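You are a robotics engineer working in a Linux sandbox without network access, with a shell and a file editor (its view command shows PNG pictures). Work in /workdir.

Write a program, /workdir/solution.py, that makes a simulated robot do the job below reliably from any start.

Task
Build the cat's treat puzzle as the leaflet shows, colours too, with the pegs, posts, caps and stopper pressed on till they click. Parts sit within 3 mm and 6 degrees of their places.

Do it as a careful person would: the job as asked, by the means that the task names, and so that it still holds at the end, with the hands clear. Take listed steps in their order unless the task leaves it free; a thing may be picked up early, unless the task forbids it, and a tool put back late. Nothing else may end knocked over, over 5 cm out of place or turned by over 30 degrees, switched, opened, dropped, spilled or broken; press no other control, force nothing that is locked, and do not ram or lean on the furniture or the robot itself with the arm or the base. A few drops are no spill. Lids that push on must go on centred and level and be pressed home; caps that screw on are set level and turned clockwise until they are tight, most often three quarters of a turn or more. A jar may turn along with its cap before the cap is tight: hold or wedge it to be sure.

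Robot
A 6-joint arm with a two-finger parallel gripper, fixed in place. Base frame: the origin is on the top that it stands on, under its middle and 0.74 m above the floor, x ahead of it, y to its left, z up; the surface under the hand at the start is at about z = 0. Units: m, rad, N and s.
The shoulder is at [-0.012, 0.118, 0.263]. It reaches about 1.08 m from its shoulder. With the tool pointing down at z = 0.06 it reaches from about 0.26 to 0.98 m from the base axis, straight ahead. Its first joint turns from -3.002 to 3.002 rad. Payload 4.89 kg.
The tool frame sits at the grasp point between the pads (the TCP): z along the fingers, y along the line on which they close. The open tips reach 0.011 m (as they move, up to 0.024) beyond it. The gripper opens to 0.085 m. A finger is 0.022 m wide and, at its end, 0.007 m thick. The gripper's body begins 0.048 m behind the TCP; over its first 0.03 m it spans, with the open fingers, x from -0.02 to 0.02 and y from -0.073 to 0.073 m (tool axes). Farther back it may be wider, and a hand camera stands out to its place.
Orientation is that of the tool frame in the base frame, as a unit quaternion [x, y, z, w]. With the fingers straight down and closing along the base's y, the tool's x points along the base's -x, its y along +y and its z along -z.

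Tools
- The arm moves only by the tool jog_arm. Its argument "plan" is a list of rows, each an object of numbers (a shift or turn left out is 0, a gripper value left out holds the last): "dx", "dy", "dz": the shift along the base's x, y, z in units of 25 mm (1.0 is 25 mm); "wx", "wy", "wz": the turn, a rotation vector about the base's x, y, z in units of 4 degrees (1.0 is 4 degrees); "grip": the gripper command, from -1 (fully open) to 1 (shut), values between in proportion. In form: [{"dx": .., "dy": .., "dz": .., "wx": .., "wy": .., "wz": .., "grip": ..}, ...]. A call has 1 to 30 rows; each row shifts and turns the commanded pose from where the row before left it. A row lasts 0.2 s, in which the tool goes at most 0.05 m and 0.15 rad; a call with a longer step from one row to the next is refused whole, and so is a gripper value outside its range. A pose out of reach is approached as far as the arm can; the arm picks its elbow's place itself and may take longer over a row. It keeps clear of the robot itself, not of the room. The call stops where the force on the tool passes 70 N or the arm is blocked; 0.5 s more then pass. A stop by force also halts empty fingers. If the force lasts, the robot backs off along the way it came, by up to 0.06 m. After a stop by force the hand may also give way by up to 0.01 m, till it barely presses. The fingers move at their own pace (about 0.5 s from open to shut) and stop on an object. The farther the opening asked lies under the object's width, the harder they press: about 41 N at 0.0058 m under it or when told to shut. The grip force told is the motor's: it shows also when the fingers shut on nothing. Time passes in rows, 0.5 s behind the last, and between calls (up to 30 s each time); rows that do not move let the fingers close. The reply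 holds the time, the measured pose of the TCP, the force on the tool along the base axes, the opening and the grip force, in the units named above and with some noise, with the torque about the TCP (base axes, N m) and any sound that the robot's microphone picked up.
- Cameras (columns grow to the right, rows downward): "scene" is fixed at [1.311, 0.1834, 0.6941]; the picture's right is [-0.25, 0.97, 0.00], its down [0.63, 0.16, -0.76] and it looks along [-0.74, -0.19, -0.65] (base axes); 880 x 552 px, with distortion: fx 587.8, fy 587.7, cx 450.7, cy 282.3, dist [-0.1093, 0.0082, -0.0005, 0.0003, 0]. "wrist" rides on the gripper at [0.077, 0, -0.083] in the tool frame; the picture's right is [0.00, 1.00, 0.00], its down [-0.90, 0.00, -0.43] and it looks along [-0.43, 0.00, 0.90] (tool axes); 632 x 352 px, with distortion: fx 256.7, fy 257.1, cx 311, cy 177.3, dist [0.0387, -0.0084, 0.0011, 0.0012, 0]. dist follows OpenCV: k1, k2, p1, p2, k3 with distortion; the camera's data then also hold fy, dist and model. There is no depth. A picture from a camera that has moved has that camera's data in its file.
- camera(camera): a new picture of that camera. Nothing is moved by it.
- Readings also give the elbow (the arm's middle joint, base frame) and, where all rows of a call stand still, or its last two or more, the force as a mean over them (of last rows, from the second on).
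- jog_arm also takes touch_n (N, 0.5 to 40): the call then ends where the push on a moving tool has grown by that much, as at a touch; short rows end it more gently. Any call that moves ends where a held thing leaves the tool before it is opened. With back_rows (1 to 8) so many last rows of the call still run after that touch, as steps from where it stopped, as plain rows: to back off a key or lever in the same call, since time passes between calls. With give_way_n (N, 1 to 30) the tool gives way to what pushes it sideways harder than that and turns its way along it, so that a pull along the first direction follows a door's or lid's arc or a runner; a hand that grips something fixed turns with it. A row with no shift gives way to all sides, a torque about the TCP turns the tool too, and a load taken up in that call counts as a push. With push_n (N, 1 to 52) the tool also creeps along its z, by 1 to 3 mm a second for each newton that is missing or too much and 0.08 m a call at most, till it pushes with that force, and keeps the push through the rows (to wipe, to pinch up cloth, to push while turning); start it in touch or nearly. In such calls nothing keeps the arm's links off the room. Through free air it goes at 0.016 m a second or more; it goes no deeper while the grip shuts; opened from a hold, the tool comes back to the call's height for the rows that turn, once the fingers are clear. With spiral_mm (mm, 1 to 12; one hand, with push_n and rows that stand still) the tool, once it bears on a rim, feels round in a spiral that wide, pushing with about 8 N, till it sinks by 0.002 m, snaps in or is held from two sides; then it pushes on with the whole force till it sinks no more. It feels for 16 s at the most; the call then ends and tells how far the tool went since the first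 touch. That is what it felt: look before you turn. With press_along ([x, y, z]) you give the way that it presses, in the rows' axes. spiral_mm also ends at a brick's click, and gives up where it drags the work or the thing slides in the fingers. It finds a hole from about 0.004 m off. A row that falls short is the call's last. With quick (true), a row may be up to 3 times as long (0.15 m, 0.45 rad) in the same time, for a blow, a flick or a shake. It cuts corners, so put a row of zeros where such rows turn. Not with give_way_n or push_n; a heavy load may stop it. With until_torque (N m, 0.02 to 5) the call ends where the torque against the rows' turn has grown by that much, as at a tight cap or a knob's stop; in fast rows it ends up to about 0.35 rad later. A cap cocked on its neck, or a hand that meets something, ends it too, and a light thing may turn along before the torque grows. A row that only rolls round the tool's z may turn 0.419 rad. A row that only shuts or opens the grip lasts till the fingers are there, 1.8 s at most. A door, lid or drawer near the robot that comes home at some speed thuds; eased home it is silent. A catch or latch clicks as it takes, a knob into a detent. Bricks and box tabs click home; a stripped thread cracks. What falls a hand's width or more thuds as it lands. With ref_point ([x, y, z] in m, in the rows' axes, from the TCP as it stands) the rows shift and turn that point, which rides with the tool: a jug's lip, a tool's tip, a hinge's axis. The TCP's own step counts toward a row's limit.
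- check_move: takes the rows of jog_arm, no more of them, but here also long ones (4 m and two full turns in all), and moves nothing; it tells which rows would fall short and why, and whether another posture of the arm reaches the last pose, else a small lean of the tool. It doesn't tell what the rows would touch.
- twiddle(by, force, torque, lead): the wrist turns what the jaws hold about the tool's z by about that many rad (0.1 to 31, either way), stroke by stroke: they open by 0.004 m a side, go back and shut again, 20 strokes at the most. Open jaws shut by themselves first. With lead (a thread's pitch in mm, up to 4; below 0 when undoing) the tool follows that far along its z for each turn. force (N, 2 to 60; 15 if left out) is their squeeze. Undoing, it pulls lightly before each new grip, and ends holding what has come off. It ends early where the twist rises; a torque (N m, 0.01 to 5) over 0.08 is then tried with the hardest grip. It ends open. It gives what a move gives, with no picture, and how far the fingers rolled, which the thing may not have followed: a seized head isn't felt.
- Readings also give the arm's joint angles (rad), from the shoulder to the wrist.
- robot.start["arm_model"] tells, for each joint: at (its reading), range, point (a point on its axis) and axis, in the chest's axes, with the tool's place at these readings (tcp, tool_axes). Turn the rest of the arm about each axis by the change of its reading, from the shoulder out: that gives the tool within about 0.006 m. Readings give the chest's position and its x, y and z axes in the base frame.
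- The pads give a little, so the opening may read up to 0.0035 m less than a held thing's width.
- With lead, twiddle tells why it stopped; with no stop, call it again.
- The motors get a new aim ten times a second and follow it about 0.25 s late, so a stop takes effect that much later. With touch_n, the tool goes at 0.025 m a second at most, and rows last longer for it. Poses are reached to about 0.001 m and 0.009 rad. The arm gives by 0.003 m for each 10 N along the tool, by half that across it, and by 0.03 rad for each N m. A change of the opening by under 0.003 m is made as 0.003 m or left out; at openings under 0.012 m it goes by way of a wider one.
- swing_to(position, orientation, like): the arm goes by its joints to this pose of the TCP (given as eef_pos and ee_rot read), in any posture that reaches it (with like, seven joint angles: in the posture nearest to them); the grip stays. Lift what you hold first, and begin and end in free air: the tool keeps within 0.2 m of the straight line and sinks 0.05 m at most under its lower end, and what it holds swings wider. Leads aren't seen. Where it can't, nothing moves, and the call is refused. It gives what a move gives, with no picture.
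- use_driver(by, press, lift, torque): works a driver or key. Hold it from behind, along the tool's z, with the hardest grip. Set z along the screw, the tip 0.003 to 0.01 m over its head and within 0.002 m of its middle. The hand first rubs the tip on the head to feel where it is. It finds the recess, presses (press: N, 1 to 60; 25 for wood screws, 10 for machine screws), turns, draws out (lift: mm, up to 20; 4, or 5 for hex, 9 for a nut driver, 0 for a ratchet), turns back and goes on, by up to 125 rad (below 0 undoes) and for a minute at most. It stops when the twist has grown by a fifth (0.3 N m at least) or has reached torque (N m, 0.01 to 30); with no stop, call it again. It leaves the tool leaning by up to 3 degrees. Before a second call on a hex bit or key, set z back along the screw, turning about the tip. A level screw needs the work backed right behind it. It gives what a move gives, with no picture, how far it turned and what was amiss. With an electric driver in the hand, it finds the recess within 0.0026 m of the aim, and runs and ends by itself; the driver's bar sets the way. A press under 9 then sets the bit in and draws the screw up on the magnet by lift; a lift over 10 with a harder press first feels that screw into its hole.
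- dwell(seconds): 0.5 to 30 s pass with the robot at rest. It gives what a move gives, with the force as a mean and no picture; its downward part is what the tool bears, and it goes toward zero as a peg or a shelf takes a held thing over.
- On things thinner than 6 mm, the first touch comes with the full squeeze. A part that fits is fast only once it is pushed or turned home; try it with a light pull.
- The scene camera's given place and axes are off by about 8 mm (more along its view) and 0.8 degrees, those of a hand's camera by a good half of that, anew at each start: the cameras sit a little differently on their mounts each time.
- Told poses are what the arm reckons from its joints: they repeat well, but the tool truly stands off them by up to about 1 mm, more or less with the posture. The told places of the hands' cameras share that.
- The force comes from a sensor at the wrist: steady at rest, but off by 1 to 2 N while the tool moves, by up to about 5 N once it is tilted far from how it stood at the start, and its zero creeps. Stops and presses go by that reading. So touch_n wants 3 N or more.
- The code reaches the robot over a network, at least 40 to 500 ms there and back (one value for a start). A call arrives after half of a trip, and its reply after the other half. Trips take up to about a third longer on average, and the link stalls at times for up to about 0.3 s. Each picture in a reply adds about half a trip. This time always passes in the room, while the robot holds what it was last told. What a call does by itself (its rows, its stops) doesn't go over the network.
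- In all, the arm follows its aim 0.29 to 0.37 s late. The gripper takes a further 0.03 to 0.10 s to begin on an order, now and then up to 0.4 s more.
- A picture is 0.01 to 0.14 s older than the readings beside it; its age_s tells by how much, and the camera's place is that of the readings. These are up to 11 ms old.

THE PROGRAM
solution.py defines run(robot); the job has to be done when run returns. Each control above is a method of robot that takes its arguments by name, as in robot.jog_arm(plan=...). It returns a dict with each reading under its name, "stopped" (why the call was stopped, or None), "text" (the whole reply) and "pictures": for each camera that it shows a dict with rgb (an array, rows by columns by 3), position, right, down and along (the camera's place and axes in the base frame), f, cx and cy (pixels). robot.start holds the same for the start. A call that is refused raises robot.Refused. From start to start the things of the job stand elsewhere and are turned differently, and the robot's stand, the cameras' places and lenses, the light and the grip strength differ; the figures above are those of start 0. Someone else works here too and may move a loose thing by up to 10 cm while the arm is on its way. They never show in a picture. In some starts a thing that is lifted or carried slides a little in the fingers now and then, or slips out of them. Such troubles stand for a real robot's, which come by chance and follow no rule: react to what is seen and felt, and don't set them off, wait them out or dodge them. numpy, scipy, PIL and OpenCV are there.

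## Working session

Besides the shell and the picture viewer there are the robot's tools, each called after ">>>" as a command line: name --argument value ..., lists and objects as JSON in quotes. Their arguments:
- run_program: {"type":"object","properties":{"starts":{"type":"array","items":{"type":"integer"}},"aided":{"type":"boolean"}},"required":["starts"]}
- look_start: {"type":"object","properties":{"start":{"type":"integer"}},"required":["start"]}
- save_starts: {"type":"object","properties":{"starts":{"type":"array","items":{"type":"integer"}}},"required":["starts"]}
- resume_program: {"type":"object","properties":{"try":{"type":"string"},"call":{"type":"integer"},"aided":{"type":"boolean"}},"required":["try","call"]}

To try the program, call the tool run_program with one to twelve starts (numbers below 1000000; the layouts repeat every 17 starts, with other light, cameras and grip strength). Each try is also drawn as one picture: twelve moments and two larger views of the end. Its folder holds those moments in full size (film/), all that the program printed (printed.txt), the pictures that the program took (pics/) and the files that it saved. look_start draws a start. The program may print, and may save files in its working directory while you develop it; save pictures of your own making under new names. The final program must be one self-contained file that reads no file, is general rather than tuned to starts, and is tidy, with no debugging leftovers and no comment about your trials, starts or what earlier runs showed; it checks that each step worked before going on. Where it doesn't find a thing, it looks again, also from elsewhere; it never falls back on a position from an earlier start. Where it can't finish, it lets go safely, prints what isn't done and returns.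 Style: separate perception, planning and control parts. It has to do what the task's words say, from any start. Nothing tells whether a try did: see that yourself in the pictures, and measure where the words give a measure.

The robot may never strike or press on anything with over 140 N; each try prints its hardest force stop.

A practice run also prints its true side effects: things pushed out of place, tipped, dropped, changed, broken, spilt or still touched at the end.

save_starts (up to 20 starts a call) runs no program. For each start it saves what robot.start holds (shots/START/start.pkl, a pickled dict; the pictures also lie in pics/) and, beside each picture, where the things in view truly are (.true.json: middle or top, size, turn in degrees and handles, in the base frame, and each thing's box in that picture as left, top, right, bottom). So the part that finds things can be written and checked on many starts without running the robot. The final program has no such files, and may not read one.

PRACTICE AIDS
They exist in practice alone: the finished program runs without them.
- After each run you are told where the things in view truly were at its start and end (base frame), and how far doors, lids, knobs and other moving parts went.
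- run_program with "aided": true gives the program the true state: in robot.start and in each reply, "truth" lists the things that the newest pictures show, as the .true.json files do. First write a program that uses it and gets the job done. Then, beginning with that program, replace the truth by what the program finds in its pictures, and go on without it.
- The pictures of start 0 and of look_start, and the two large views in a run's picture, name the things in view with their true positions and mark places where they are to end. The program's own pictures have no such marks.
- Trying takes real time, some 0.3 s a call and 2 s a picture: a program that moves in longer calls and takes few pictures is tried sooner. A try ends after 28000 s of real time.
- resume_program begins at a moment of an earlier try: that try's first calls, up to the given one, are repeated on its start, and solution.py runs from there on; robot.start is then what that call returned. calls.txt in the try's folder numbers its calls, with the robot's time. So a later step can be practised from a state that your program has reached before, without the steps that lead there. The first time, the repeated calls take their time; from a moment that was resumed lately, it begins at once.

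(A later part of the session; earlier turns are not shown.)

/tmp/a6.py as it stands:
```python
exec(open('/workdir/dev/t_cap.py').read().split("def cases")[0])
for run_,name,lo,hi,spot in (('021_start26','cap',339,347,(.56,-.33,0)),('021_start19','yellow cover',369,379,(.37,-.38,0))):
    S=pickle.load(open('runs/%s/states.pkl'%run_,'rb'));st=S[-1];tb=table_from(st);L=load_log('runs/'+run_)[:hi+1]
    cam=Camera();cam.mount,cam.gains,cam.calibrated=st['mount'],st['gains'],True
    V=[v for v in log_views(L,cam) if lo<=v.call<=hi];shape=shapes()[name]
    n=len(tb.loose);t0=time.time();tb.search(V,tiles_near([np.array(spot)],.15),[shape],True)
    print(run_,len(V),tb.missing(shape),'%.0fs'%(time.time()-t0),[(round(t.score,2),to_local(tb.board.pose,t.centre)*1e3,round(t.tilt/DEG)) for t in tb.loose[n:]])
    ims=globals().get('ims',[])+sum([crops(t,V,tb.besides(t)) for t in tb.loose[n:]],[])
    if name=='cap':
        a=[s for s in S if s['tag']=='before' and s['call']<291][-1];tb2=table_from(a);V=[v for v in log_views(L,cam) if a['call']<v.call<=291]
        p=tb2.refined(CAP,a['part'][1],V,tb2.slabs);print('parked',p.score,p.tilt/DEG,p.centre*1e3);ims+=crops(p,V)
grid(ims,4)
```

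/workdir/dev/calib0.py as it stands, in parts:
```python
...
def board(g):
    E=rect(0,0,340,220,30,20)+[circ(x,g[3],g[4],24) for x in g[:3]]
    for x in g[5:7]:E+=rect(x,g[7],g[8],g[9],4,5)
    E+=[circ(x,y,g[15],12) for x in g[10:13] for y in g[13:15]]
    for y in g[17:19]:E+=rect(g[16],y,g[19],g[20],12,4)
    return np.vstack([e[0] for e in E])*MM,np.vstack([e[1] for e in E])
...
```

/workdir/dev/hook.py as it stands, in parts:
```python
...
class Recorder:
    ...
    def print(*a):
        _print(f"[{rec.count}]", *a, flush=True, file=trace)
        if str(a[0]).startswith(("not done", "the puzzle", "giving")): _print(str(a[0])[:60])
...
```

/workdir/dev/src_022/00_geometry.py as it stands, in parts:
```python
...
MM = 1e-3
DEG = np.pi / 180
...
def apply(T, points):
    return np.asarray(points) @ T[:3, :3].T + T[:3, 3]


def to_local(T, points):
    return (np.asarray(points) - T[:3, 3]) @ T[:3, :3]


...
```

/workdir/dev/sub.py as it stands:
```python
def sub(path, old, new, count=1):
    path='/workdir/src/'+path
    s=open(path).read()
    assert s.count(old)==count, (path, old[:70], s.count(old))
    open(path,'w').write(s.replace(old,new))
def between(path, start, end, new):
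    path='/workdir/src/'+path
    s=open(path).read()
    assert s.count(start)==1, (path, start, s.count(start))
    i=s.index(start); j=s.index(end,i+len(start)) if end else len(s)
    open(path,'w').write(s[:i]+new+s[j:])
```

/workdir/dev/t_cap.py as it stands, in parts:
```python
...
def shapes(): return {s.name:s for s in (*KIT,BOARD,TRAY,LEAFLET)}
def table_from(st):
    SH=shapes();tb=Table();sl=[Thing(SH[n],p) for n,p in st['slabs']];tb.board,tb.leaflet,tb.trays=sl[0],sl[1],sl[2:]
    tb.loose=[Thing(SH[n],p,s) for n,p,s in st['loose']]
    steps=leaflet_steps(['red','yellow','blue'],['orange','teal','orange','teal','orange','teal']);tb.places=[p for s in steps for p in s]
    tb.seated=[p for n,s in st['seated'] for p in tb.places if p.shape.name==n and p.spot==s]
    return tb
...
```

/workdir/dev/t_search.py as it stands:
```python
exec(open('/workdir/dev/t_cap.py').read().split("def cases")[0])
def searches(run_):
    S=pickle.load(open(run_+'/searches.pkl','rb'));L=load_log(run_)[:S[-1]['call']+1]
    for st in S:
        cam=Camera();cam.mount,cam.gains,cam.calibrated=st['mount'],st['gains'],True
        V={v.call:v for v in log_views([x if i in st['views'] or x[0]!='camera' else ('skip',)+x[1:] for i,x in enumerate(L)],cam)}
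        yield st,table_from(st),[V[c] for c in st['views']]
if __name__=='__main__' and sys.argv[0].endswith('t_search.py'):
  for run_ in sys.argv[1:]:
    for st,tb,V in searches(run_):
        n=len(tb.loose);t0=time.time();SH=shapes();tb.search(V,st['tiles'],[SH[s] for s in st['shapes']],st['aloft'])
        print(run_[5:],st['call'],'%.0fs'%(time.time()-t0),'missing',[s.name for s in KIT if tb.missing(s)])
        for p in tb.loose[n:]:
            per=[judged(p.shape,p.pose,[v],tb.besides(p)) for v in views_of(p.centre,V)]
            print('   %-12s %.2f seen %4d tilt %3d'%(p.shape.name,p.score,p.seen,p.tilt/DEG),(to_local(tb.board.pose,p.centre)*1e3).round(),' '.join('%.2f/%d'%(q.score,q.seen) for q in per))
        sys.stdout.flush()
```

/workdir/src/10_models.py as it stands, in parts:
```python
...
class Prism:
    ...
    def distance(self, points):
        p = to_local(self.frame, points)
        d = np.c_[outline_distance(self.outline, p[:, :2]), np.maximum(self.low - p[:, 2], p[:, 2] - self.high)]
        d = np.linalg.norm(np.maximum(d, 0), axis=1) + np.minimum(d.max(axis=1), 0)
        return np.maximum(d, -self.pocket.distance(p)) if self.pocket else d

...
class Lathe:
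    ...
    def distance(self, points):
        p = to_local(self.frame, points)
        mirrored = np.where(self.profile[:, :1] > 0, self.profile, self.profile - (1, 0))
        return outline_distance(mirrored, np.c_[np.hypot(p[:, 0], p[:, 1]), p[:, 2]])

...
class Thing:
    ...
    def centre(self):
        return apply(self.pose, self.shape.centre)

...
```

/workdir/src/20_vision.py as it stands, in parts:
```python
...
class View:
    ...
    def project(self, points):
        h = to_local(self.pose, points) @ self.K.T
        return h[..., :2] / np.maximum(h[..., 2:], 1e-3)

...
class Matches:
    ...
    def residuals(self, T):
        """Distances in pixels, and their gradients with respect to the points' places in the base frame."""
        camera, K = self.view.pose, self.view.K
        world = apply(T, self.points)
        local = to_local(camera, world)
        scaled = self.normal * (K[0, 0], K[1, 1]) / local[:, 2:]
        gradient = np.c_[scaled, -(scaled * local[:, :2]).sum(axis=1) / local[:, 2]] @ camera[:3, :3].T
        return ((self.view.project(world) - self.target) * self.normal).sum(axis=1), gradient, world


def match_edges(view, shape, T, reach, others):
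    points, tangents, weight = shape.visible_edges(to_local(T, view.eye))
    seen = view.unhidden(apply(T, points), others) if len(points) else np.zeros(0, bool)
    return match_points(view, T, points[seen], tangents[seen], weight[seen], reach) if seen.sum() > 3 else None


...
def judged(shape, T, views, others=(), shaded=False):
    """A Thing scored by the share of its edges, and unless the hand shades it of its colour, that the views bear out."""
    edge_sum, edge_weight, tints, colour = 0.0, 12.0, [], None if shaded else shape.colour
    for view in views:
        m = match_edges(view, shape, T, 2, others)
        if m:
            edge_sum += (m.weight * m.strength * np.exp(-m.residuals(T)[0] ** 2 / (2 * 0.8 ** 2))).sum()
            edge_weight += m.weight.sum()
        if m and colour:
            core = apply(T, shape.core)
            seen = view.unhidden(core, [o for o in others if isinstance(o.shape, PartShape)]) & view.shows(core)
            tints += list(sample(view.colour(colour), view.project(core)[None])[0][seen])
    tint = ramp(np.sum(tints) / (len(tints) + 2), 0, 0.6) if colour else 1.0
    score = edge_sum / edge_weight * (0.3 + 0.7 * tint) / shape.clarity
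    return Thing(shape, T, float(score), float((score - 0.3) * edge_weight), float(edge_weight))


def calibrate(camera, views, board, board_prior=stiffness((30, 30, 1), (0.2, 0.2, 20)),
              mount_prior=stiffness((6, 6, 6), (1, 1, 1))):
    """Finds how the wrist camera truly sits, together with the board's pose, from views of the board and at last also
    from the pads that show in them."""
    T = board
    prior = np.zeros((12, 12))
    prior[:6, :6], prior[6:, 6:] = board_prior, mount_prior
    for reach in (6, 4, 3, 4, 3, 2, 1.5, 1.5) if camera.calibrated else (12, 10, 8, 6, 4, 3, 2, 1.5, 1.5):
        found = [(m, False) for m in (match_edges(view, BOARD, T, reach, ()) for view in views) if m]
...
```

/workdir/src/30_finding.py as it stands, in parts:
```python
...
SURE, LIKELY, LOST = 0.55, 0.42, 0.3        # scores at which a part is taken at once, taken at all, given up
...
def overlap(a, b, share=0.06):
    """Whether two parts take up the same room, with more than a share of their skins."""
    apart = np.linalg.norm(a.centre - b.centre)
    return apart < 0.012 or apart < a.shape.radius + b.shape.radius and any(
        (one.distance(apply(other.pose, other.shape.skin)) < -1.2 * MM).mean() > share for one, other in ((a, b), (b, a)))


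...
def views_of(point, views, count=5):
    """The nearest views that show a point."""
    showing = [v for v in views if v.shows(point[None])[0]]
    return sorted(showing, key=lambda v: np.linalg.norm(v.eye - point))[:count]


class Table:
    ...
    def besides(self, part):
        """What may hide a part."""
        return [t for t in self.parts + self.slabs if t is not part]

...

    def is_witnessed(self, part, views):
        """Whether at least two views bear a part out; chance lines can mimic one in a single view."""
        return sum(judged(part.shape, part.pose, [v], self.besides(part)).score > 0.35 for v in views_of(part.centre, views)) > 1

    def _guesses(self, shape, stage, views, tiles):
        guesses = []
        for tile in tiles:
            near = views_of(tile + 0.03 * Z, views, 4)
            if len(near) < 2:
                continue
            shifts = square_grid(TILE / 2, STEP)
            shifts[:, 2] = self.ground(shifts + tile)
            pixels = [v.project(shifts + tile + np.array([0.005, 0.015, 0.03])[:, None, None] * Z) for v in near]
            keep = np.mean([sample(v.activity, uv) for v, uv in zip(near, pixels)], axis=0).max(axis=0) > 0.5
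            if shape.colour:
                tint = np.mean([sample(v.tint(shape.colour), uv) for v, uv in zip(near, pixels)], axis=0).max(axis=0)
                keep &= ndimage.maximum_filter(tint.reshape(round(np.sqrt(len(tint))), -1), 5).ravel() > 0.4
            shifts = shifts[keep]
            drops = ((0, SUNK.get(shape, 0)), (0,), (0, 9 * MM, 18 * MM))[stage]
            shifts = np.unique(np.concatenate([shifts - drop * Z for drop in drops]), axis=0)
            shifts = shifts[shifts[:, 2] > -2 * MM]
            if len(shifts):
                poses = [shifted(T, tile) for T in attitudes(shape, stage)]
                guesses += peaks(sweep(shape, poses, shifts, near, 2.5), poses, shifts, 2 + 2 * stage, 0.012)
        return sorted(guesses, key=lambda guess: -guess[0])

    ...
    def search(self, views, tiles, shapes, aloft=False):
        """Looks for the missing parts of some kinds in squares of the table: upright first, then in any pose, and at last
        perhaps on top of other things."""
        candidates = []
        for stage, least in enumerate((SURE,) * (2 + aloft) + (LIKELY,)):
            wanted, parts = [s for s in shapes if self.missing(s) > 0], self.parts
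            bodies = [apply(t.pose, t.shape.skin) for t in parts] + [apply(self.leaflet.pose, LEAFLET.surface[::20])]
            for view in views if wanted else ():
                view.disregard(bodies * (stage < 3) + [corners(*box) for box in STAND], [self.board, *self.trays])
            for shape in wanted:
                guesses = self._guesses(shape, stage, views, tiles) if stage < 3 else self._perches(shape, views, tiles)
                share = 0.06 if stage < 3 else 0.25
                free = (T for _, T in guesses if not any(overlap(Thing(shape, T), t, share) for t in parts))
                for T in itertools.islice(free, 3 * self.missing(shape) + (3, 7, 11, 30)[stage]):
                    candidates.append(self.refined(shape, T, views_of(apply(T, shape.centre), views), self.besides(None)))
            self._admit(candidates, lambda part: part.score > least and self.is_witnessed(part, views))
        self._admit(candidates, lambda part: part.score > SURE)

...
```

View /workdir/dev/z.png

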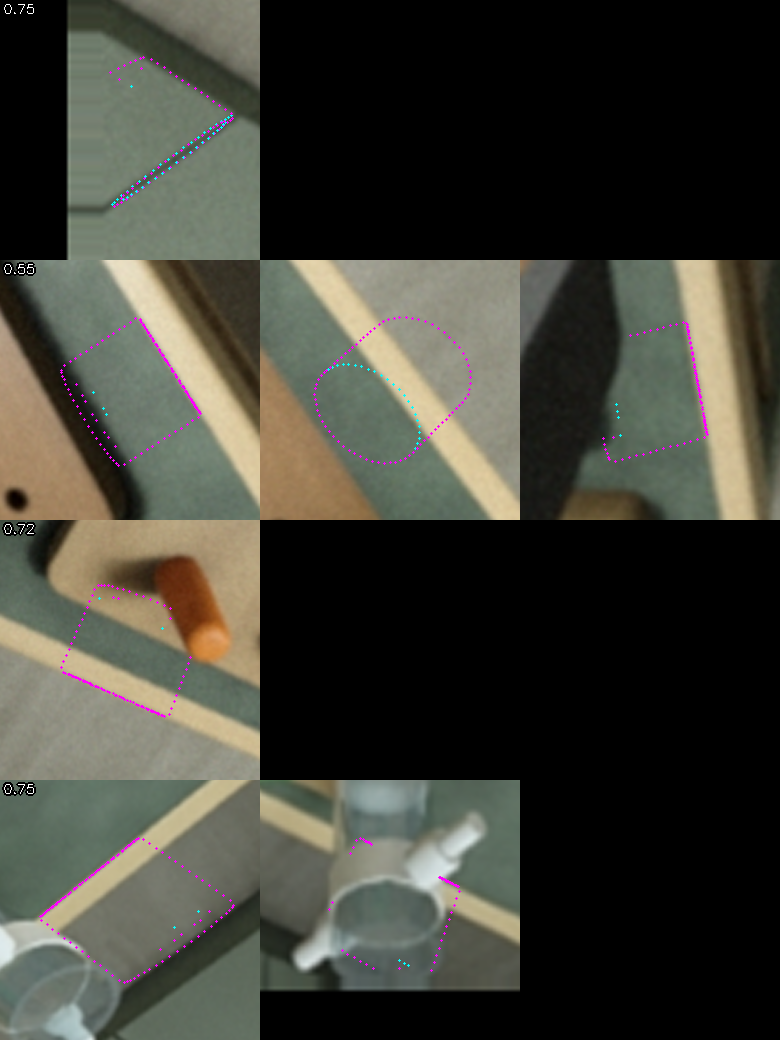

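```bash
cd /workdir && cat > /tmp/t_dens.py <<'EOF'
exec(open('/workdir/dev/t_search.py').read().split("if __name__")[0])
def outline(part,v,others):
    m=match_edges(v,part.shape,part.pose,2,others)
    if not m: return 0.
    uv=v.project(apply(part.pose,m.points))
    w=m.weight/(np.linalg.norm(uv[:,None]-uv,axis=2)<2).sum(axis=1)
    return w@(m.strength*np.exp(-m.residuals(part.pose)[0]**2/1.28))/(w.sum()+4)
for run_ in sys.argv[1:]:
    for st,tb,V in searches(run_):
      for mode in ((0,1) if '217' in run_ or 'start38' in run_ else (0,)):
        tb=table_from(st)
        n=len(tb.loose);SH=shapes()
        if mode==0: tb.is_witnessed=lambda *a:True
        tb.search(V,st['tiles'],[SH[s] for s in st['shapes']],st['aloft'])
        for p in tb.loose[n:]:
            o=sorted([outline(p,v,tb.besides(p)) for v in views_of(p.centre,V)],reverse=True)+[0]
            print('%.2f %.2f'%(o[1],o[0]),run_[5:],st['call'],'%-12s %.2f seen %4d tilt %3d'%(p.shape.name,p.score,p.seen,p.tilt/DEG),(to_local(tb.board.pose,p.centre)*1e3).round(),flush=True)
EOF
export OMP_NUM_THREADS=1
python /tmp/t_dens.py runs/022_start{217,26,19,204,205,211} > /tmp/s1c.txt 2>&1 &
python /tmp/t_dens.py runs/022_start{214,209} runs/021_start* > /tmp/s2c.txt 2>&1; wait; cat /tmp/s1c.txt /tmp/s2c.txt | sort -u | sort -n | head -32
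```

```text
0.00 0.36 022_start217 372 cup          0.72 seen  135 tilt  57 [-368. -135.   36.]
0.00 0.47 022_start209 39 tall peg     0.45 seen   79 tilt  31 [-385. -161.   24.]
0.00 0.54 021_start38 39 cup          0.61 seen  132 tilt   0 [-397.  147.   17.]
0.00 0.66 022_start217 41 cup          0.75 seen  111 tilt  89 [ 167. -253.   20.]
0.00 0.84 021_start37 41 red cover    0.72 seen  177 tilt   0 [-318.  174.   12.]
0.11 0.38 022_start217 255 cup          0.44 seen  292 tilt  68 [  80. -196.   24.]
0.17 0.42 022_start217 313 cup          0.47 seen  285 tilt  51 [-264. -114.   46.]
0.18 0.39 022_start217 262 cup          0.46 seen  283 tilt  70 [  -2. -132.   31.]
0.20 0.26 021_start21 39 cup          0.42 seen  333 tilt 140 [ 580. -127.   23.]
0.20 0.35 022_start217 362 cup          0.47 seen  299 tilt  47 [-503. -139.   24.]
0.23 0.62 021_start3 40 tall peg     0.47 seen  104 tilt  66 [-298. -180.   15.]
0.24 0.42 022_start217 354 cup          0.45 seen  295 tilt  56 [-341. -125.   25.]
0.29 0.36 022_start217 313 cup          0.51 seen  175 tilt  80 [-267. -115.   20.]
0.30 0.56 021_start38 39 cup          0.75 seen  214 tilt 138 [ 448. -236.   25.]
0.32 0.36 022_start217 255 cup          0.42 seen  285 tilt 109 [ 130. -107.   27.]
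0.36 0.39 022_start217 307 cup          0.55 seen  372 tilt 108 [-119. -142.   22.]
0.46 0.53 022_start217 41 tube         0.62 seen 1043 tilt   0 [409.  30.  49.]
0.49 0.60 021_start111 42 tube         0.61 seen 1207 tilt   0 [373. -50.  49.]
0.50 0.50 022_start19 42 tube         0.64 seen 1025 tilt   0 [391. -32.  49.]
0.51 0.52 021_start19 42 tube         0.67 seen 1020 tilt   0 [391. -32.  49.]
0.52 0.53 021_start17 40 tube         0.67 seen 1285 tilt   0 [380.  15.  49.]
0.52 0.54 021_start111 42 cup          0.60 seen  590 tilt   0 [-401. -106.   35.]
0.52 0.54 022_start214 40 tube         0.67 seen 1363 tilt   0 [391.   6.  49.]
0.52 0.61 022_start26 42 tube         0.69 seen 1279 tilt   0 [373. -51.  48.]
0.53 0.56 021_start38 39 tube         0.69 seen  896 tilt   0 [ 405. -178.   50.]
0.53 0.59 021_start26 42 tube         0.68 seen 1287 tilt   0 [373. -51.  48.]
0.54 0.55 021_start3 40 tube         0.70 seen 1367 tilt   0 [356. -41.  49.]
0.55 0.57 022_start211 43 tube         0.71 seen 1362 tilt   0 [383.   9.  49.]
0.55 0.72 021_start3 40 cup          0.64 seen  635 tilt   0 [-390.   12.   36.]
0.55 0.77 021_start3 40 cup          0.67 seen  621 tilt   0 [-324.  -75.   35.]
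0.56 0.58 022_start209 39 tube         0.74 seen 1390 tilt   0 [395.  51.  51.]
0.57 0.62 022_start205 43 tube         0.74 seen 1023 tilt   0 [397.  16.  49.]
```

```bash
cd /workdir && cat > /tmp/e9.py <<'EOF'
exec(open('/workdir/dev/sub.py').read())
f='20_vision.py'
sub(f,'''        return ((self.view.project(world) - self.target) * self.normal).sum(axis=1), gradient, world
''','''        return ((self.view.project(world) - self.target) * self.normal).sum(axis=1), gradient, world

    def agreement(self, T):
        return self.strength * np.exp(-self.residuals(T)[0] ** 2 / (2 * 0.8 ** 2))
''')
sub(f,'''            edge_sum += (m.weight * m.strength * np.exp(-m.residuals(T)[0] ** 2 / (2 * 0.8 ** 2))).sum()''','''            edge_sum += m.weight @ m.agreement(T)''')
sub(f,'''def calibrate(camera, views, board,''','''def outline_share(thing, view, others):
    """The share of a thing's outline that a view bears out, with edges that fall on each other counted only once."""
    m = match_edges(view, thing.shape, thing.pose, 2, others)
    if not m:
        return 0.0
    pixels = view.project(apply(thing.pose, m.points))
    weight = m.weight / (np.linalg.norm(pixels[:, None] - pixels, axis=2) < 2).sum(axis=1)
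    return weight @ m.agreement(thing.pose) / (weight.sum() + 4)


def calibrate(camera, views, board,''')
f='30_finding.py'
between(f,'''    def is_witnessed(self, part, views):''','''    def _guesses''','''    def witnesses(self, part, views, least):
        """How many views bear out some share of a part's outline; in a single view, chance lines can mimic it."""
        return sum(outline_share(part, view, self.besides(part)) > least for view in views_of(part.centre, views))

''')
sub(f,'''part.score > least and self.is_witnessed(part, views))''','''part.score > least and self.witnesses(part, views, 0.38) > 1)''')
sub(f,'''lambda part: part.score > SURE)''','''lambda part: part.score > SURE and self.witnesses(part, views, 0.5) > 0)''')
EOF
python /tmp/e9.py; export OMP_NUM_THREADS=1
python dev/t_search.py runs/022_start{217,26,19,204,205,211} > /tmp/s1b.txt 2>&1 &
python dev/t_search.py runs/022_start{214,209} runs/021_start* > /tmp/s2b.txt 2>&1; wait
for k in 1 2; do diff <(sed -E 's/ [0-9]+s missing/ missing/' /tmp/s$k.txt | cut -c1-62 | sort) <(sed -E 's/ [0-9]+s missing/ missing/' /tmp/s${k}b.txt | cut -c1-62| sort) | grep '^[>]'; done; python /tmp/a6.py
```

```text
>    cup          0.51 seen  168 tilt   0 [102.  60.  39.] 0.56/
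>    cup          0.67 seen  489 tilt  31 [-359.  168.   24.] 0.
> 022_start217 255 missing ['cup']
> 022_start217 262 missing ['cup']
> 022_start217 313 missing ['cup']
> 022_start217 354 missing ['cup']
> 022_start217 362 missing ['cup']
> 022_start217 372 missing ['cup']
>    cup          0.65 seen  205 tilt 138 [ 407. -234.   25.] 0.
>    red cover    0.80 seen  100 tilt   0 [-318.  174.   12.] 0.
>    tall peg     0.44 seen  118 tilt  93 [-299. -181.    9.] 0.
> 021_start21 39 missing ['cup']
> 022_start209 39 missing ['tall peg']
021_start26 4 0 13s [(0.77, array([74.1 , 55.53, 99.4 ]), 37)]
parked 0.8014498244488432 0.0002776064408700815 [ 861.49 -431.46   24.81]
021_start19 4 0 5s [(0.74, array([-130.91,   63.18,   54.18]), 19)]
```

```bash
cd /workdir && cat > /tmp/e10.py <<'EOF'
exec(open('/workdir/dev/sub.py').read())
f='30_finding.py'
sub(f,'''    return apart < 0.012 or apart < a.shape.radius + b.shape.radius and any(
        (one.distance(apply(other.pose, other.shape.skin)) < -1.2 * MM).mean() > share for one, other in ((a, b), (b, a)))''',
'''    return apart < 0.012 or apart < a.shape.radius + b.shape.radius and any(
        (one.distance(apply(other.pose, other.shape.skin)) < -1.2 * MM).mean() > share or one.distance(other.centre[None])[0] < 0
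        for one, other in ((a, b), (b, a)))''')
sub(f,'''        (one.distance(apply(other.pose, other.shape.skin)) < -1.2 * MM).mean() > share or one.distance(other.centre[None])[0] < 0
        for one, other in ((a, b), (b, a)))''','''        (one.distance(apply(other.pose, other.shape.skin)) < -1.2 * MM).mean() > share
        or one.distance(other.centre[None])[0] < 0 for one, other in ((a, b), (b, a)))''')
EOF
python /tmp/e10.py; export OMP_NUM_THREADS=1; python dev/t_search.py runs/022_start217 | grep -E "^0|cup" | cut -c1-90; python /tmp/a6.py;  sh dev/build.sh && python dev/lint.py; sh dev/build.sh hook; rm -rf dev/src_023; cp -r src dev/src_023
```

```text
022_start217 41 25s missing []
   cup          0.66 seen  714 tilt   0 [-229.   67.   35.] 0.67/159 0.54/121 0.68/149 0.6
   cup          0.64 seen  599 tilt   0 [-331.   34.   35.] 0.70/170 0.53/168 0.55/168 0.6
   cup          0.67 seen  489 tilt  31 [-359.  168.   24.] 0.66/116 0.53/163 0.67/150 0.6
022_start217 255 4s missing ['cup']
022_start217 262 4s missing ['cup']
022_start217 298 4s missing ['cup']
022_start217 307 9s missing []
   cup          0.53 seen  143 tilt  60 [97. 60. 29.] 0.50/54 0.47/100
022_start217 313 5s missing ['cup']
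022_start217 354 3s missing ['cup']
022_start217 362 4s missing ['cup']
022_start217 372 3s missing ['cup']
022_start217 399 14s missing []
   cup          0.67 seen  288 tilt  31 [-359.  168.   24.] 0.63/163 0.65/137
021_start26 4 0 14s [(0.77, array([74.1 , 55.53, 99.4 ]), 37)]
parked 0.8014498244488432 0.0002776064408700815 [ 861.49 -431.46   24.81]
021_start19 4 0 6s [(0.74, array([-130.91,   63.18,   54.18]), 19)]
2839 solution.py
undefined []
attrs []
unused ['run']
long []
2923 solution.py
```

>>> run_program --starts '[207,208,210,212,215,216,218,219,237,221]' --aided false

```text
start 207: the simulator could not run this start; take another

start 208: the program ran to its end; ended at 1721 s after 778 calls; force stops 0; side effects: none; picture: runs/023_start208/film.png
truly, at the start (base frame, m): cat puzzle board middle [0.583, -0.031, 0.011], turned 49.0 degrees; treat cup middle [0.211, -0.232, 0.017], turned 174.0 degrees; red cup cover middle [0.241, -0.156, 0.013], turned 78.0 degrees; treat cup middle [0.376, -0.274, 0.035], turned 45.0 degrees; yellow cup cover middle [0.369, -0.164, 0.031], turned 45.0 degrees; treat cup middle [0.428, -0.223, 0.035], turned 45.0 degrees; blue cup cover middle [0.266, -0.267, 0.031], turned 45.0 degrees; wavy fence middle [0.915, 0.086, 0.026], turned 46.0 degrees; wavy fence middle [0.879, 0.12, 0.026], turned 46.0 degrees; treat tube middle [0.985, 0.155, 0.05], turned -46.0 degrees; tall peg middle [0.424, -0.407, 0.036], turned 45.0 degrees; short peg middle [0.385, -0.368, 0.026], turned 45.0 degrees; tall peg middle [0.428, -0.326, 0.036], turned 45.0 degrees; short peg middle [0.43, -0.464, 0.009], turned 24.0 degrees; tall peg middle [0.47, -0.283, 0.036], turned 45.0 degrees; short peg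 middle [0.494, -0.393, 0.009], turned -43.0 degrees
truly, at the end (base frame, m): cat puzzle board middle [0.58, -0.033, 0.011], turned 49.0 degrees; treat cup middle [0.536, 0.011, 0.027], turned 103.0 degrees; red cup cover middle [0.449, -0.09, 0.05], turned 159.0 degrees; treat cup middle [0.493, -0.039, 0.027], turned 59.0 degrees; yellow cup cover middle [0.493, -0.04, 0.05], turned 67.0 degrees; treat cup middle [0.45, -0.089, 0.027], turned 38.0 degrees; blue cup cover middle [0.537, 0.01, 0.05], turned 85.0 degrees; wavy fence middle [0.651, 0.01, 0.03], turned 49.0 degrees; wavy fence middle [0.69, -0.024, 0.03], turned 50.0 degrees; treat tube middle [0.607, 0.084, 0.069], turned -131.0 degrees; tall peg middle [0.567, -0.082, 0.04], turned 35.0 degrees; short peg middle [0.537, -0.117, 0.03], turned 50.0 degrees; tall peg middle [0.578, -0.152, 0.04], turned 88.0 degrees; short peg middle [0.548, -0.187, 0.03], turned 95.0 degrees; tall peg middle [0.507, -0.152, 0.04], turned 48.0 degrees; short peg middle [0.608, -0.117, 0.03], turned -46.0 degrees
the puzzle is built
leaflet 30 mm 9 deg
calls 778 real 1823s waited 1626s began 06:46:41

start 210: the program ran to its end; ended at 1571 s after 755 calls; force stops 0; side effects: none; picture: runs/023_start210/film.png
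truly, at the start (base frame, m): cat puzzle board middle [0.49, -0.502, 0.011], turned -3.0 degrees; treat cup middle [0.083, -0.441, 0.035], turned -178.0 degrees; red cup cover middle [0.158, -0.383, 0.031], turned -1.0 degrees; treat cup middle [0.157, -0.466, 0.035], turned -1.0 degrees; yellow cup cover middle [0.231, -0.384, 0.031], turned -1.0 degrees; treat cup middle [0.256, -0.475, 0.035], turned -92.0 degrees; blue cup cover middle [0.079, -0.365, 0.031], turned -1.0 degrees; wavy fence middle [0.788, -0.587, 0.026], turned 0.0 degrees; wavy fence middle [0.788, -0.537, 0.026], turned 0.0 degrees; treat tube middle [0.885, -0.565, 0.05], turned 93.0 degrees; tall peg middle [0.095, -0.592, 0.036], turned -1.0 degrees; short peg middle [0.096, -0.538, 0.026], turned -1.0 degrees; tall peg middle [0.156, -0.539, 0.036], turned -1.0 degrees; short peg middle [0.155, -0.593, 0.026], turned -1.0 degrees; tall peg middle [0.216, -0.54, 0.036], turned -1.0 degrees; short peg middle [0.291, -0.597, 0.009], turned -84.0 degrees
truly, at the end (base frame, m): cat puzzle board middle [0.491, -0.501, 0.011], turned -4.0 degrees; treat cup middle [0.5, -0.439, 0.027], turned 153.0 degrees; red cup cover middle [0.367, -0.43, 0.05], turned 57.0 degrees; treat cup middle [0.434, -0.435, 0.027], turned -16.0 degrees; yellow cup cover middle [0.434, -0.435, 0.05], turned 51.0 degrees; treat cup middle [0.368, -0.431, 0.027], turned -86.0 degrees; blue cup cover middle [0.499, -0.44, 0.05], turned 30.0 degrees; wavy fence middle [0.566, -0.532, 0.03], turned -4.0 degrees; wavy fence middle [0.564, -0.584, 0.03], turned -4.0 degrees; treat tube middle [0.6, -0.453, 0.069], turned -4.0 degrees; tall peg middle [0.443, -0.52, 0.04], turned -15.0 degrees; short peg middle [0.397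, -0.516, 0.03], turned -3.0 degrees; tall peg middle [0.394, -0.57, 0.04], turned -10.0 degrees; short peg middle [0.348, -0.567, 0.03], turned 28.0 degrees; tall peg middle [0.352, -0.513, 0.04], turned -2.0 degrees; short peg middle [0.44, -0.573, 0.03], turned 176.0 degrees
the puzzle is built
leaflet 1 mm 0 deg
calls 755 real 1683s waited 1502s began 06:46:55

start 212: the program ran to its end; ended at 1417 s after 801 calls; force stops 0; side effects: none; picture: runs/023_start212/film.png
truly, at the start (base frame, m): cat puzzle board middle [0.434, -0.477, 0.011], turned 0.0 degrees; treat cup middle [0.076, -0.422, 0.035], turned -5.0 degrees; red cup cover middle [0.131, -0.289, 0.013], turned 94.0 degrees; treat cup middle [0.118, -0.489, 0.035], turned -26.0 degrees; yellow cup cover middle [0.182, -0.357, 0.031], turned -48.0 degrees; treat cup middle [0.203, -0.48, 0.035], turned -111.0 degrees; blue cup cover middle [0.07, -0.337, 0.031], turned 1.0 degrees; wavy fence middle [0.759, -0.598, 0.026], turned 0.0 degrees; wavy fence middle [0.759, -0.548, 0.026], turned 0.0 degrees; treat tube middle [0.859, -0.483, 0.05], turned 136.0 degrees; tall peg middle [0.062, -0.587, 0.036], turned 0.0 degrees; short peg middle [0.062, -0.533, 0.026], turned 0.0 degrees; tall peg middle [0.222, -0.636, 0.008], turned -124.0 degrees; short peg middle [0.122, -0.587, 0.026], turned 0.0 degrees; tall peg middle [0.182, -0.533, 0.036], turned 0.0 degrees; short peg middle [0.155, -0.633, 0.009], turned 175.0 degrees
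truly, at the end (base frame, m): cat puzzle board middle [0.434, -0.477, 0.011], turned 0.0 degrees; treat cup middle [0.439, -0.416, 0.027], turned 6.0 degrees; red cup cover middle [0.307, -0.416, 0.05], turned 154.0 degrees; treat cup middle [0.373, -0.415, 0.027], turned -28.0 degrees; yellow cup cover middle [0.373, -0.415, 0.05], turned -56.0 degrees; treat cup middle [0.307, -0.415, 0.027], turned -106.0 degrees; blue cup cover middle [0.438, -0.415, 0.05], turned 40.0 degrees; wavy fence middle [0.512, -0.504, 0.03], turned 0.0 degrees; wavy fence middle [0.513, -0.555, 0.03], turned 0.0 degrees; treat tube middle [0.541, -0.421, 0.069], turned 180.0 degrees; tall peg middle [0.388, -0.499, 0.04], turned -21.0 degrees; short peg middle [0.296, -0.553, 0.03], turned 21.0 degrees; tall peg middle [0.342, -0.553, 0.04], turned -152.0 degrees; short peg middle [0.388, -0.553, 0.03], turned -2.0 degrees; tall peg middle [0.296, -0.499, 0.04], turned 2.0 degrees; short peg middle [0.342, -0.499, 0.03], turned -166.0 degrees
the puzzle is built
leaflet 0 mm 0 deg
calls 801 real 1584s waited 1370s began 06:46:55

start 215: the program ran to its end; ended at 1415 s after 789 calls; force stops 0; side effects: none; picture: runs/023_start215/film.png
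truly, at the start (base frame, m): cat puzzle board middle [0.483, -0.488, 0.011], turned 0.0 degrees; treat cup middle [0.086, -0.48, 0.035], turned -74.0 degrees; red cup cover middle [0.172, -0.377, 0.031], turned 0.0 degrees; treat cup middle [0.235, -0.602, 0.035], turned 112.0 degrees; yellow cup cover middle [0.261, -0.353, 0.031], turned -96.0 degrees; treat cup middle [0.245, -0.46, 0.035], turned 0.0 degrees; blue cup cover middle [0.176, -0.442, 0.031], turned 49.0 degrees; wavy fence middle [0.812, -0.586, 0.026], turned 6.0 degrees; wavy fence middle [0.806, -0.536, 0.026], turned 6.0 degrees; treat tube middle [0.854, -0.464, 0.05], turned 6.0 degrees; tall peg middle [0.112, -0.587, 0.036], turned 0.0 degrees; short peg middle [0.112, -0.533, 0.026], turned 0.0 degrees; tall peg middle [0.172, -0.533, 0.036], turned 0.0 degrees; short peg middle [0.164, -0.632, 0.009], turned 180.0 degrees; tall peg middle [0.232, -0.533, 0.036], turned 0.0 degrees; short peg middle [0.085, -0.626, 0.009], turned 9.0 degrees
truly, at the end (base frame, m): cat puzzle board middle [0.483, -0.487, 0.011], turned 0.0 degrees; treat cup middle [0.487, -0.426, 0.027], turned 17.0 degrees; red cup cover middle [0.355, -0.425, 0.05], turned -8.0 degrees; treat cup middle [0.421, -0.426, 0.027], turned 168.0 degrees; yellow cup cover middle [0.421, -0.426, 0.05], turned -55.0 degrees; treat cup middle [0.355, -0.425, 0.027], turned 16.0 degrees; blue cup cover middle [0.487, -0.427, 0.05], turned 35.0 degrees; wavy fence middle [0.56, -0.514, 0.03], turned 0.0 degrees; wavy fence middle [0.561, -0.566, 0.03], turned 0.0 degrees; treat tube middle [0.589, -0.433, 0.069], turned 0.0 degrees; tall peg middle [0.436, -0.509, 0.04], turned -13.0 degrees; short peg middle [0.39, -0.509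, 0.03], turned 2.0 degrees; tall peg middle [0.39, -0.563, 0.04], turned 7.0 degrees; short peg middle [0.436, -0.563, 0.03], turned 148.0 degrees; tall peg middle [0.344, -0.509, 0.04], turned -6.0 degrees; short peg middle [0.344, -0.563, 0.03], turned 153.0 degrees
the puzzle is built
leaflet 2 mm 0 deg
calls 789 real 1595s waited 1406s began 06:46:40

start 216: the program ran to its end; ended at 1567 s after 843 calls; force stops 1, the hardest at 70 N; side effects: none; picture: runs/023_start216/film.png
truly, at the start (base frame, m): cat puzzle board middle [0.46, -0.429, 0.011], turned 88.0 degrees; treat cup middle [0.546, -0.761, 0.035], turned 66.0 degrees; red cup cover middle [0.305, -0.756, 0.013], turned 30.0 degrees; treat cup middle [0.426, -0.817, 0.035], turned 159.0 degrees; yellow cup cover middle [0.361, -0.672, 0.031], turned -178.0 degrees; treat cup middle [0.458, -0.679, 0.035], turned 91.0 degrees; blue cup cover middle [0.317, -0.833, 0.02], turned -81.0 degrees; wavy fence middle [0.607, -0.095, 0.026], turned 86.0 degrees; wavy fence middle [0.557, -0.092, 0.026], turned 86.0 degrees; treat tube middle [0.494, -0.032, 0.05], turned 86.0 degrees; tall peg middle [0.586, -0.811, 0.036], turned 91.0 degrees; short peg middle [0.532, -0.812, 0.026], turned 91.0 degrees; tall peg middle [0.629, -0.741, 0.008], turned 7.0 degrees; short peg middle [0.624, -0.667, 0.009], turned -179.0 degrees; tall peg middle [0.531, -0.692, 0.036], turned 91.0 degrees; short peg middle [0.633, -0.625, 0.009], turned -2.0 degrees
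truly, at the end (base frame, m): cat puzzle board middle [0.46, -0.429, 0.011], turned 88.0 degrees; treat cup middle [0.397, -0.49, 0.027], turned 106.0 degrees; red cup cover middle [0.394, -0.555, 0.05], turned 56.0 degrees; treat cup middle [0.399, -0.423, 0.027], turned -107.0 degrees; yellow cup cover middle [0.396, -0.489, 0.05], turned 174.0 degrees; treat cup middle [0.394, -0.555, 0.027], turned 89.0 degrees; blue cup cover middle [0.398, -0.422, 0.05], turned 26.0 degrees; wavy fence middle [0.489, -0.352, 0.03], turned 88.0 degrees; wavy fence middle [0.541, -0.353, 0.03], turned 88.0 degrees; treat tube middle [0.408, -0.323, 0.069], turned 88.0 degrees; tall peg middle [0.478, -0.568, 0.04], turned 85.0 degrees; short peg middle [0.535, -0.477, 0.03], turned 104.0 degrees; tall peg middle [0.534, -0.523, 0.04], turned -64.0 degrees; short peg middle [0.48, -0.522, 0.03], turned -118.0 degrees; tall peg middle [0.481, -0.476, 0.04], turned 98.0 degrees; short peg middle [0.532, -0.569, 0.03], turned -121.0 degrees
the puzzle is built
leaflet 11 mm 1 deg
calls 843 real 1748s waited 1551s began 06:47:13

start 218: the program ran to its end; ended at 1748 s after 802 calls; force stops 0; side effects: none; picture: runs/023_start218/film.png
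truly, at the start (base frame, m): cat puzzle board middle [0.608, -0.071, 0.011], turned 45.0 degrees; treat cup middle [0.483, -0.337, 0.035], turned -6.0 degrees; red cup cover middle [0.275, -0.207, 0.031], turned 7.0 degrees; treat cup middle [0.346, -0.288, 0.035], turned 49.0 degrees; yellow cup cover middle [0.353, -0.168, 0.031], turned 22.0 degrees; treat cup middle [0.394, -0.234, 0.035], turned 49.0 degrees; blue cup cover middle [0.343, -0.371, 0.031], turned -151.0 degrees; wavy fence middle [0.937, 0.089, 0.026], turned 53.0 degrees; wavy fence middle [0.897, 0.119, 0.026], turned 53.0 degrees; treat tube middle [0.877, 0.203, 0.05], turned 53.0 degrees; tall peg middle [0.401, -0.417, 0.036], turned 49.0 degrees; short peg middle [0.581, -0.298, 0.009], turned 15.0 degrees; tall peg middle [0.4, -0.337, 0.036], turned 49.0 degrees; short peg middle [0.543, -0.271, 0.009], turned -55.0 degrees; tall peg middle [0.44, -0.292, 0.036], turned 49.0 degrees; short peg middle [0.552, -0.353, 0.009], turned -76.0 degrees
truly, at the end (base frame, m): cat puzzle board middle [0.604, -0.069, 0.011], turned 46.0 degrees; treat cup middle [0.517, -0.072, 0.027], turned 40.0 degrees; red cup cover middle [0.471, -0.119, 0.05], turned 75.0 degrees; treat cup middle [0.563, -0.024, 0.027], turned 154.0 degrees; yellow cup cover middle [0.517, -0.071, 0.05], turned 59.0 degrees; treat cup middle [0.471, -0.119, 0.027], turned 52.0 degrees; blue cup cover middle [0.563, -0.024, 0.05], turned -89.0 degrees; wavy fence middle [0.714, -0.066, 0.03], turned 46.0 degrees; wavy fence middle [0.677, -0.03, 0.03], turned 47.0 degrees; treat tube middle [0.637, 0.046, 0.069], turned 46.0 degrees; tall peg middle [0.588, -0.118, 0.04], turned 83.0 degrees; short peg middle [0.627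, -0.155, 0.03], turned -133.0 degrees; tall peg middle [0.596, -0.188, 0.04], turned 106.0 degrees; short peg middle [0.564, -0.221, 0.03], turned 159.0 degrees; tall peg middle [0.525, -0.184, 0.04], turned 85.0 degrees; short peg middle [0.557, -0.151, 0.03], turned -13.0 degrees
the puzzle is built
leaflet 0 mm 0 deg
calls 802 real 1822s waited 1643s began 06:47:12

start 219: the program ran to its end; ended at 1553 s after 816 calls; force stops 0; side effects: none; picture: runs/023_start219/film.png
truly, at the start (base frame, m): cat puzzle board middle [0.608, -0.071, 0.011], turned 45.0 degrees; treat cup middle [0.335, -0.327, 0.035], turned -51.0 degrees; red cup cover middle [0.312, -0.218, 0.031], turned 46.0 degrees; treat cup middle [0.371, -0.276, 0.035], turned 46.0 degrees; yellow cup cover middle [0.363, -0.166, 0.031], turned 46.0 degrees; treat cup middle [0.432, -0.201, 0.035], turned -155.0 degrees; blue cup cover middle [0.26, -0.27, 0.031], turned 46.0 degrees; wavy fence middle [0.93, 0.074, 0.026], turned 44.0 degrees; wavy fence middle [0.895, 0.11, 0.026], turned 44.0 degrees; treat tube middle [0.874, 0.203, 0.05], turned 78.0 degrees; tall peg middle [0.42, -0.408, 0.036], turned 46.0 degrees; short peg middle [0.381, -0.37, 0.026], turned 46.0 degrees; tall peg middle [0.423, -0.327, 0.036], turned 46.0 degrees; short peg middle [0.553, -0.35, 0.009], turned -109.0 degrees; tall peg middle [0.526, -0.259, 0.008], turned 28.0 degrees; short peg middle [0.504, -0.322, 0.026], turned 46.0 degrees
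truly, at the end (base frame, m): cat puzzle board middle [0.607, -0.071, 0.011], turned 45.0 degrees; treat cup middle [0.567, -0.025, 0.027], turned 55.0 degrees; red cup cover middle [0.473, -0.119, 0.05], turned 111.0 degrees; treat cup middle [0.52, -0.071, 0.027], turned 84.0 degrees; yellow cup cover middle [0.52, -0.071, 0.05], turned 46.0 degrees; treat cup middle [0.473, -0.118, 0.027], turned -133.0 degrees; blue cup cover middle [0.567, -0.025, 0.05], turned 135.0 degrees; wavy fence middle [0.681, -0.035, 0.03], turned 45.0 degrees; wavy fence middle [0.718, -0.071, 0.03], turned 45.0 degrees; treat tube middle [0.643, 0.042, 0.069], turned 45.0 degrees; tall peg middle [0.59, -0.119, 0.04], turned 133.0 degrees; short peg middle [0.628, -0.157, 0.03], turned 60.0 degrees; tall peg middle [0.525, -0.184, 0.04], turned 48.0 degrees; short peg middle [0.558, -0.152, 0.03], turned 149.0 degrees; tall peg middle [0.596, -0.19, 0.04], turned -109.0 degrees; short peg middle [0.563, -0.222, 0.03], turned 59.0 degrees
the puzzle is built
leaflet 1 mm 0 deg
calls 816 real 1700s waited 1494s began 06:46:55

start 237: the program ran to its end; ended at 1691 s after 858 calls; force stops 0; side effects: none; picture: runs/023_start237/film.png
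truly, at the start (base frame, m): cat puzzle board middle [0.476, -0.485, 0.011], turned -172.0 degrees; treat cup middle [0.092, -0.441, 0.035], turned 82.0 degrees; red cup cover middle [0.155, -0.364, 0.031], turned -116.0 degrees; treat cup middle [0.172, -0.46, 0.035], turned 0.0 degrees; yellow cup cover middle [0.215, -0.295, 0.013], turned -178.0 degrees; treat cup middle [0.245, -0.41, 0.035], turned -83.0 degrees; blue cup cover middle [0.078, -0.318, 0.02], turned 175.0 degrees; wavy fence middle [0.807, -0.596, 0.026], turned 3.0 degrees; wavy fence middle [0.805, -0.547, 0.026], turned 3.0 degrees; treat tube middle [0.857, -0.477, 0.05], turned 3.0 degrees; tall peg middle [0.112, -0.587, 0.036], turned 0.0 degrees; short peg middle [0.172, -0.533, 0.026], turned 103.0 degrees; tall peg middle [0.16, -0.627, 0.008], turned -72.0 degrees; short peg middle [0.172, -0.587, 0.026], turned 0.0 degrees; tall peg middle [0.232, -0.533, 0.036], turned 0.0 degrees; short peg middle [0.213, -0.649, 0.009], turned -74.0 degrees
truly, at the end (base frame, m): cat puzzle board middle [0.476, -0.485, 0.011], turned -172.0 degrees; treat cup middle [0.612, -0.528, 0.027], turned 101.0 degrees; red cup cover middle [0.612, -0.528, 0.05], turned -55.0 degrees; treat cup middle [0.547, -0.538, 0.027], turned -9.0 degrees; yellow cup cover middle [0.547, -0.537, 0.05], turned -80.0 degrees; treat cup middle [0.481, -0.546, 0.027], turned -24.0 degrees; blue cup cover middle [0.482, -0.547, 0.05], turned -66.0 degrees; wavy fence middle [0.395, -0.471, 0.03], turned -172.0 degrees; wavy fence middle [0.388, -0.42, 0.03], turned 8.0 degrees; treat tube middle [0.382, -0.556, 0.069], turned 8.0 degrees; tall peg middle [0.556, -0.396, 0.04], turned -16.0 degrees; short peg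 middle [0.564, -0.45, 0.03], turned 132.0 degrees; tall peg middle [0.61, -0.443, 0.04], turned -145.0 degrees; short peg middle [0.602, -0.39, 0.03], turned 75.0 degrees; tall peg middle [0.519, -0.457, 0.04], turned -13.0 degrees; short peg middle [0.511, -0.403, 0.03], turned -116.0 degrees
the puzzle is built
leaflet 2 mm 0 deg
calls 858 real 1809s waited 1609s began 06:46:40

start 221: the program ran to its end; ended at 1208 s after 677 calls; force stops 0; side effects: none; picture: runs/023_start221/film.png
truly, at the start (base frame, m): cat puzzle board middle [0.608, -0.071, 0.011], turned 45.0 degrees; treat cup middle [0.307, -0.33, 0.035], turned 46.0 degrees; red cup cover middle [0.262, -0.158, 0.013], turned 115.0 degrees; treat cup middle [0.346, -0.285, 0.035], turned 145.0 degrees; yellow cup cover middle [0.382, -0.088, 0.013], turned -140.0 degrees; treat cup middle [0.414, -0.208, 0.035], turned -72.0 degrees; blue cup cover middle [0.212, -0.21, 0.013], turned -176.0 degrees; wavy fence middle [0.902, 0.072, 0.026], turned 45.0 degrees; wavy fence middle [0.866, 0.107, 0.026], turned 45.0 degrees; treat tube middle [0.866, 0.209, 0.05], turned 31.0 degrees; tall peg middle [0.544, -0.36, 0.008], turned -70.0 degrees; short peg middle [0.369, -0.371, 0.026], turned 46.0 degrees; tall peg middle [0.41, -0.327, 0.036], turned 46.0 degrees; short peg middle [0.449, -0.365, 0.026], turned 46.0 degrees; tall peg middle [0.452, -0.284, 0.036], turned 46.0 degrees; short peg middle [0.491, -0.321, 0.026], turned 46.0 degrees
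truly, at the end (base frame, m): cat puzzle board middle [0.608, -0.071, 0.011], turned 45.0 degrees; treat cup middle [0.568, -0.024, 0.027], turned 38.0 degrees; red cup cover middle [0.474, -0.117, 0.05], turned 105.0 degrees; treat cup middle [0.521, -0.071, 0.027], turned 179.0 degrees; yellow cup cover middle [0.521, -0.07, 0.05], turned -138.0 degrees; treat cup middle [0.474, -0.117, 0.027], turned -62.0 degrees; blue cup cover middle [0.568, -0.024, 0.05], turned -61.0 degrees; wavy fence middle [0.682, -0.034, 0.03], turned 45.0 degrees; wavy fence middle [0.719, -0.071, 0.03], turned 45.0 degrees; treat tube middle [0.643, 0.043, 0.069], turned 45.0 degrees; tall peg middle [0.591, -0.119, 0.04], turned -149.0 degrees; short peg middle [0.63, -0.157, 0.03], turned 56.0 degrees; tall peg middle [0.597, -0.189, 0.04], turned 44.0 degrees; short peg middle [0.559, -0.151, 0.03], turned 86.0 degrees; tall peg middle [0.526, -0.184, 0.04], turned 45.0 degrees; short peg middle [0.564, -0.222, 0.03], turned 36.0 degrees
the puzzle is built
leaflet 41 mm 1 deg
calls 677 real 1388s waited 1202s began 06:46:55
```

```bash
cd /workdir; cat > dev/audit.py <<'EOF'
import glob,pickle,sys,collections,numpy as np
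for run_ in sys.argv[1:]:
    H=collections.defaultdict(list);i=-1;hard=[];pan=9
    for p in sorted(glob.glob(run_+'/log*.pkl')):
        with open(p,'rb') as f:
            while True:
                try: n,a,r=pickle.load(f)
                except Exception: break
                i+=1
                if isinstance(r,dict):
                    if r.get('heard'): H[str(r['heard'])[:30]].append(i)
                    if r.get('stopped') and 'touch_n' not in a and 'spiral_mm' not in a: hard.append((i,str(r['stopped'])[:70]))
                    if 'joint angles' in r: pan=min(pan,r['joint angles'][0])
    print(run_[5:],'pan %.2f'%pan,{k:(len(v) if k=='snap' else v) for k,v in H.items()},hard)
EOF
python dev/audit.py runs/022_start* runs/023_start*; for s in 208 210 212 215 216 218 219 237 221; do echo == $s; grep -E "setback|slipped|hunt|has moved|bump|shoved|missing \['" runs/023_start$s/trace.txt | cut -c1-130 | head -14; done
```

```text
022_start19 pan -1.81 {'snap': 11} []
022_start204 pan -1.38 {'snap': 11} []
022_start205 pan -2.17 {'snap': 11} []
022_start209 pan -1.55 {'snap': 11} []
022_start211 pan -1.93 {'snap': 11} []
022_start214 pan -1.25 {'snap': 11} []
022_start217 pan -1.85 {'snap': 11} []
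022_start26 pan -2.15 {'snap': 11} []
023_start208 pan -1.32 {'snap': 11} []
023_start210 pan -1.80 {'snap': 11} []
023_start212 pan -1.92 {'snap': 11} []
023_start215 pan -1.80 {'snap': 11} []
023_start216 pan -1.80 {'snap': 11} [(763, 'stopped in row 3: the force on the tool passed its limit at 70 N (the ')]
023_start218 pan -2.24 {'snap': 11} []
023_start219 pan -1.96 {'snap': 11} []
023_start221 pan -1.37 {'snap': 11} []
023_start237 pan -1.81 {'snap': 11} []
== 208
[354]       bump stopped in row 4: the held thing left the tool; the commanded pose is now the measured one [-0.9 -0.4 -0.6]
[356] the blue cover has slipped out
[356] setback: the hand is empty
[369]    hunt blue cover [ 0.4  -0.24  0.  ] [(0.73, array([ 387.69, -243.51,   30.87]), 0)]
== 210
[213] setback: the cap has moved
[220] setback: the cap is not where it was
== 212
[309] setback: the cup has moved
[318] setback: the cup is not where it was
== 215
[143] setback: the cap has moved
[150] setback: the cap is not where it was
== 216
[383] setback: the red cover has moved
[390] setback: the red cover is not where it was
[721] setback: the tall peg at (-138, -22) mm on the board did not click
[738]       bump stopped in row 2: the force on the tool changed by as much as was asked; the commanded pose now lies on the row's
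[740] setback: the carried part met something
== 218
[40]    parts [('short peg', 0.79, 90), ('short peg', 0.68, 90)] missing ['short peg']
[436] setback: the fence did not go into its place
[564]    hunt short peg [ 0.34 -0.21  0.  ] []
[573]    hunt short peg [ 0.42 -0.26  0.  ] []
[582]    hunt short peg [0.78 0.12 0.  ] []
[591]    hunt short peg [ 0.25 -0.45  0.  ] []
[603]    hunt short peg [ 0.06 -0.27  0.  ] []
[612]    hunt short peg [ 0.6  -0.07  0.  ] [(0.53, array([ 582.88, -282.57,   21.29]), 62)]
== 219
[40]    parts [('cap', 0.73, 180), ('tall peg', 0.84, 93)] missing ['short peg']
[751]    hunt short peg [ 0.61 -0.07  0.  ] []
[761]    hunt short peg [ 0.42 -0.26  0.  ] [(0.71, array([ 554.54, -350.42,    9.  ]), 90)]
== 237
[214]       bump stopped in row 4: the held thing left the tool; the commanded pose is now the measured one [-0.5 -0.2 -0.1]
[216] the stopper has slipped out
[216] setback: the hand is empty
[229]    hunt stopper [ 0.86 -0.4   0.  ] [(0.88, array([ 858.51, -398.34,   19.74]), 0)]
[284]       bump stopped in row 4: the held thing left the tool; the commanded pose is now the measured one [-0.2  0.3 -0.7]
[286] the cup has slipped out
[286] setback: the hand is empty
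[297]    hunt cup [ 0.46 -0.49  0.  ] [(0.83, array([ 451.7 , -480.92,   39.08]), 0)]
[454] setback: the red cover has moved
[461] setback: the red cover is not where it was
== 221
```

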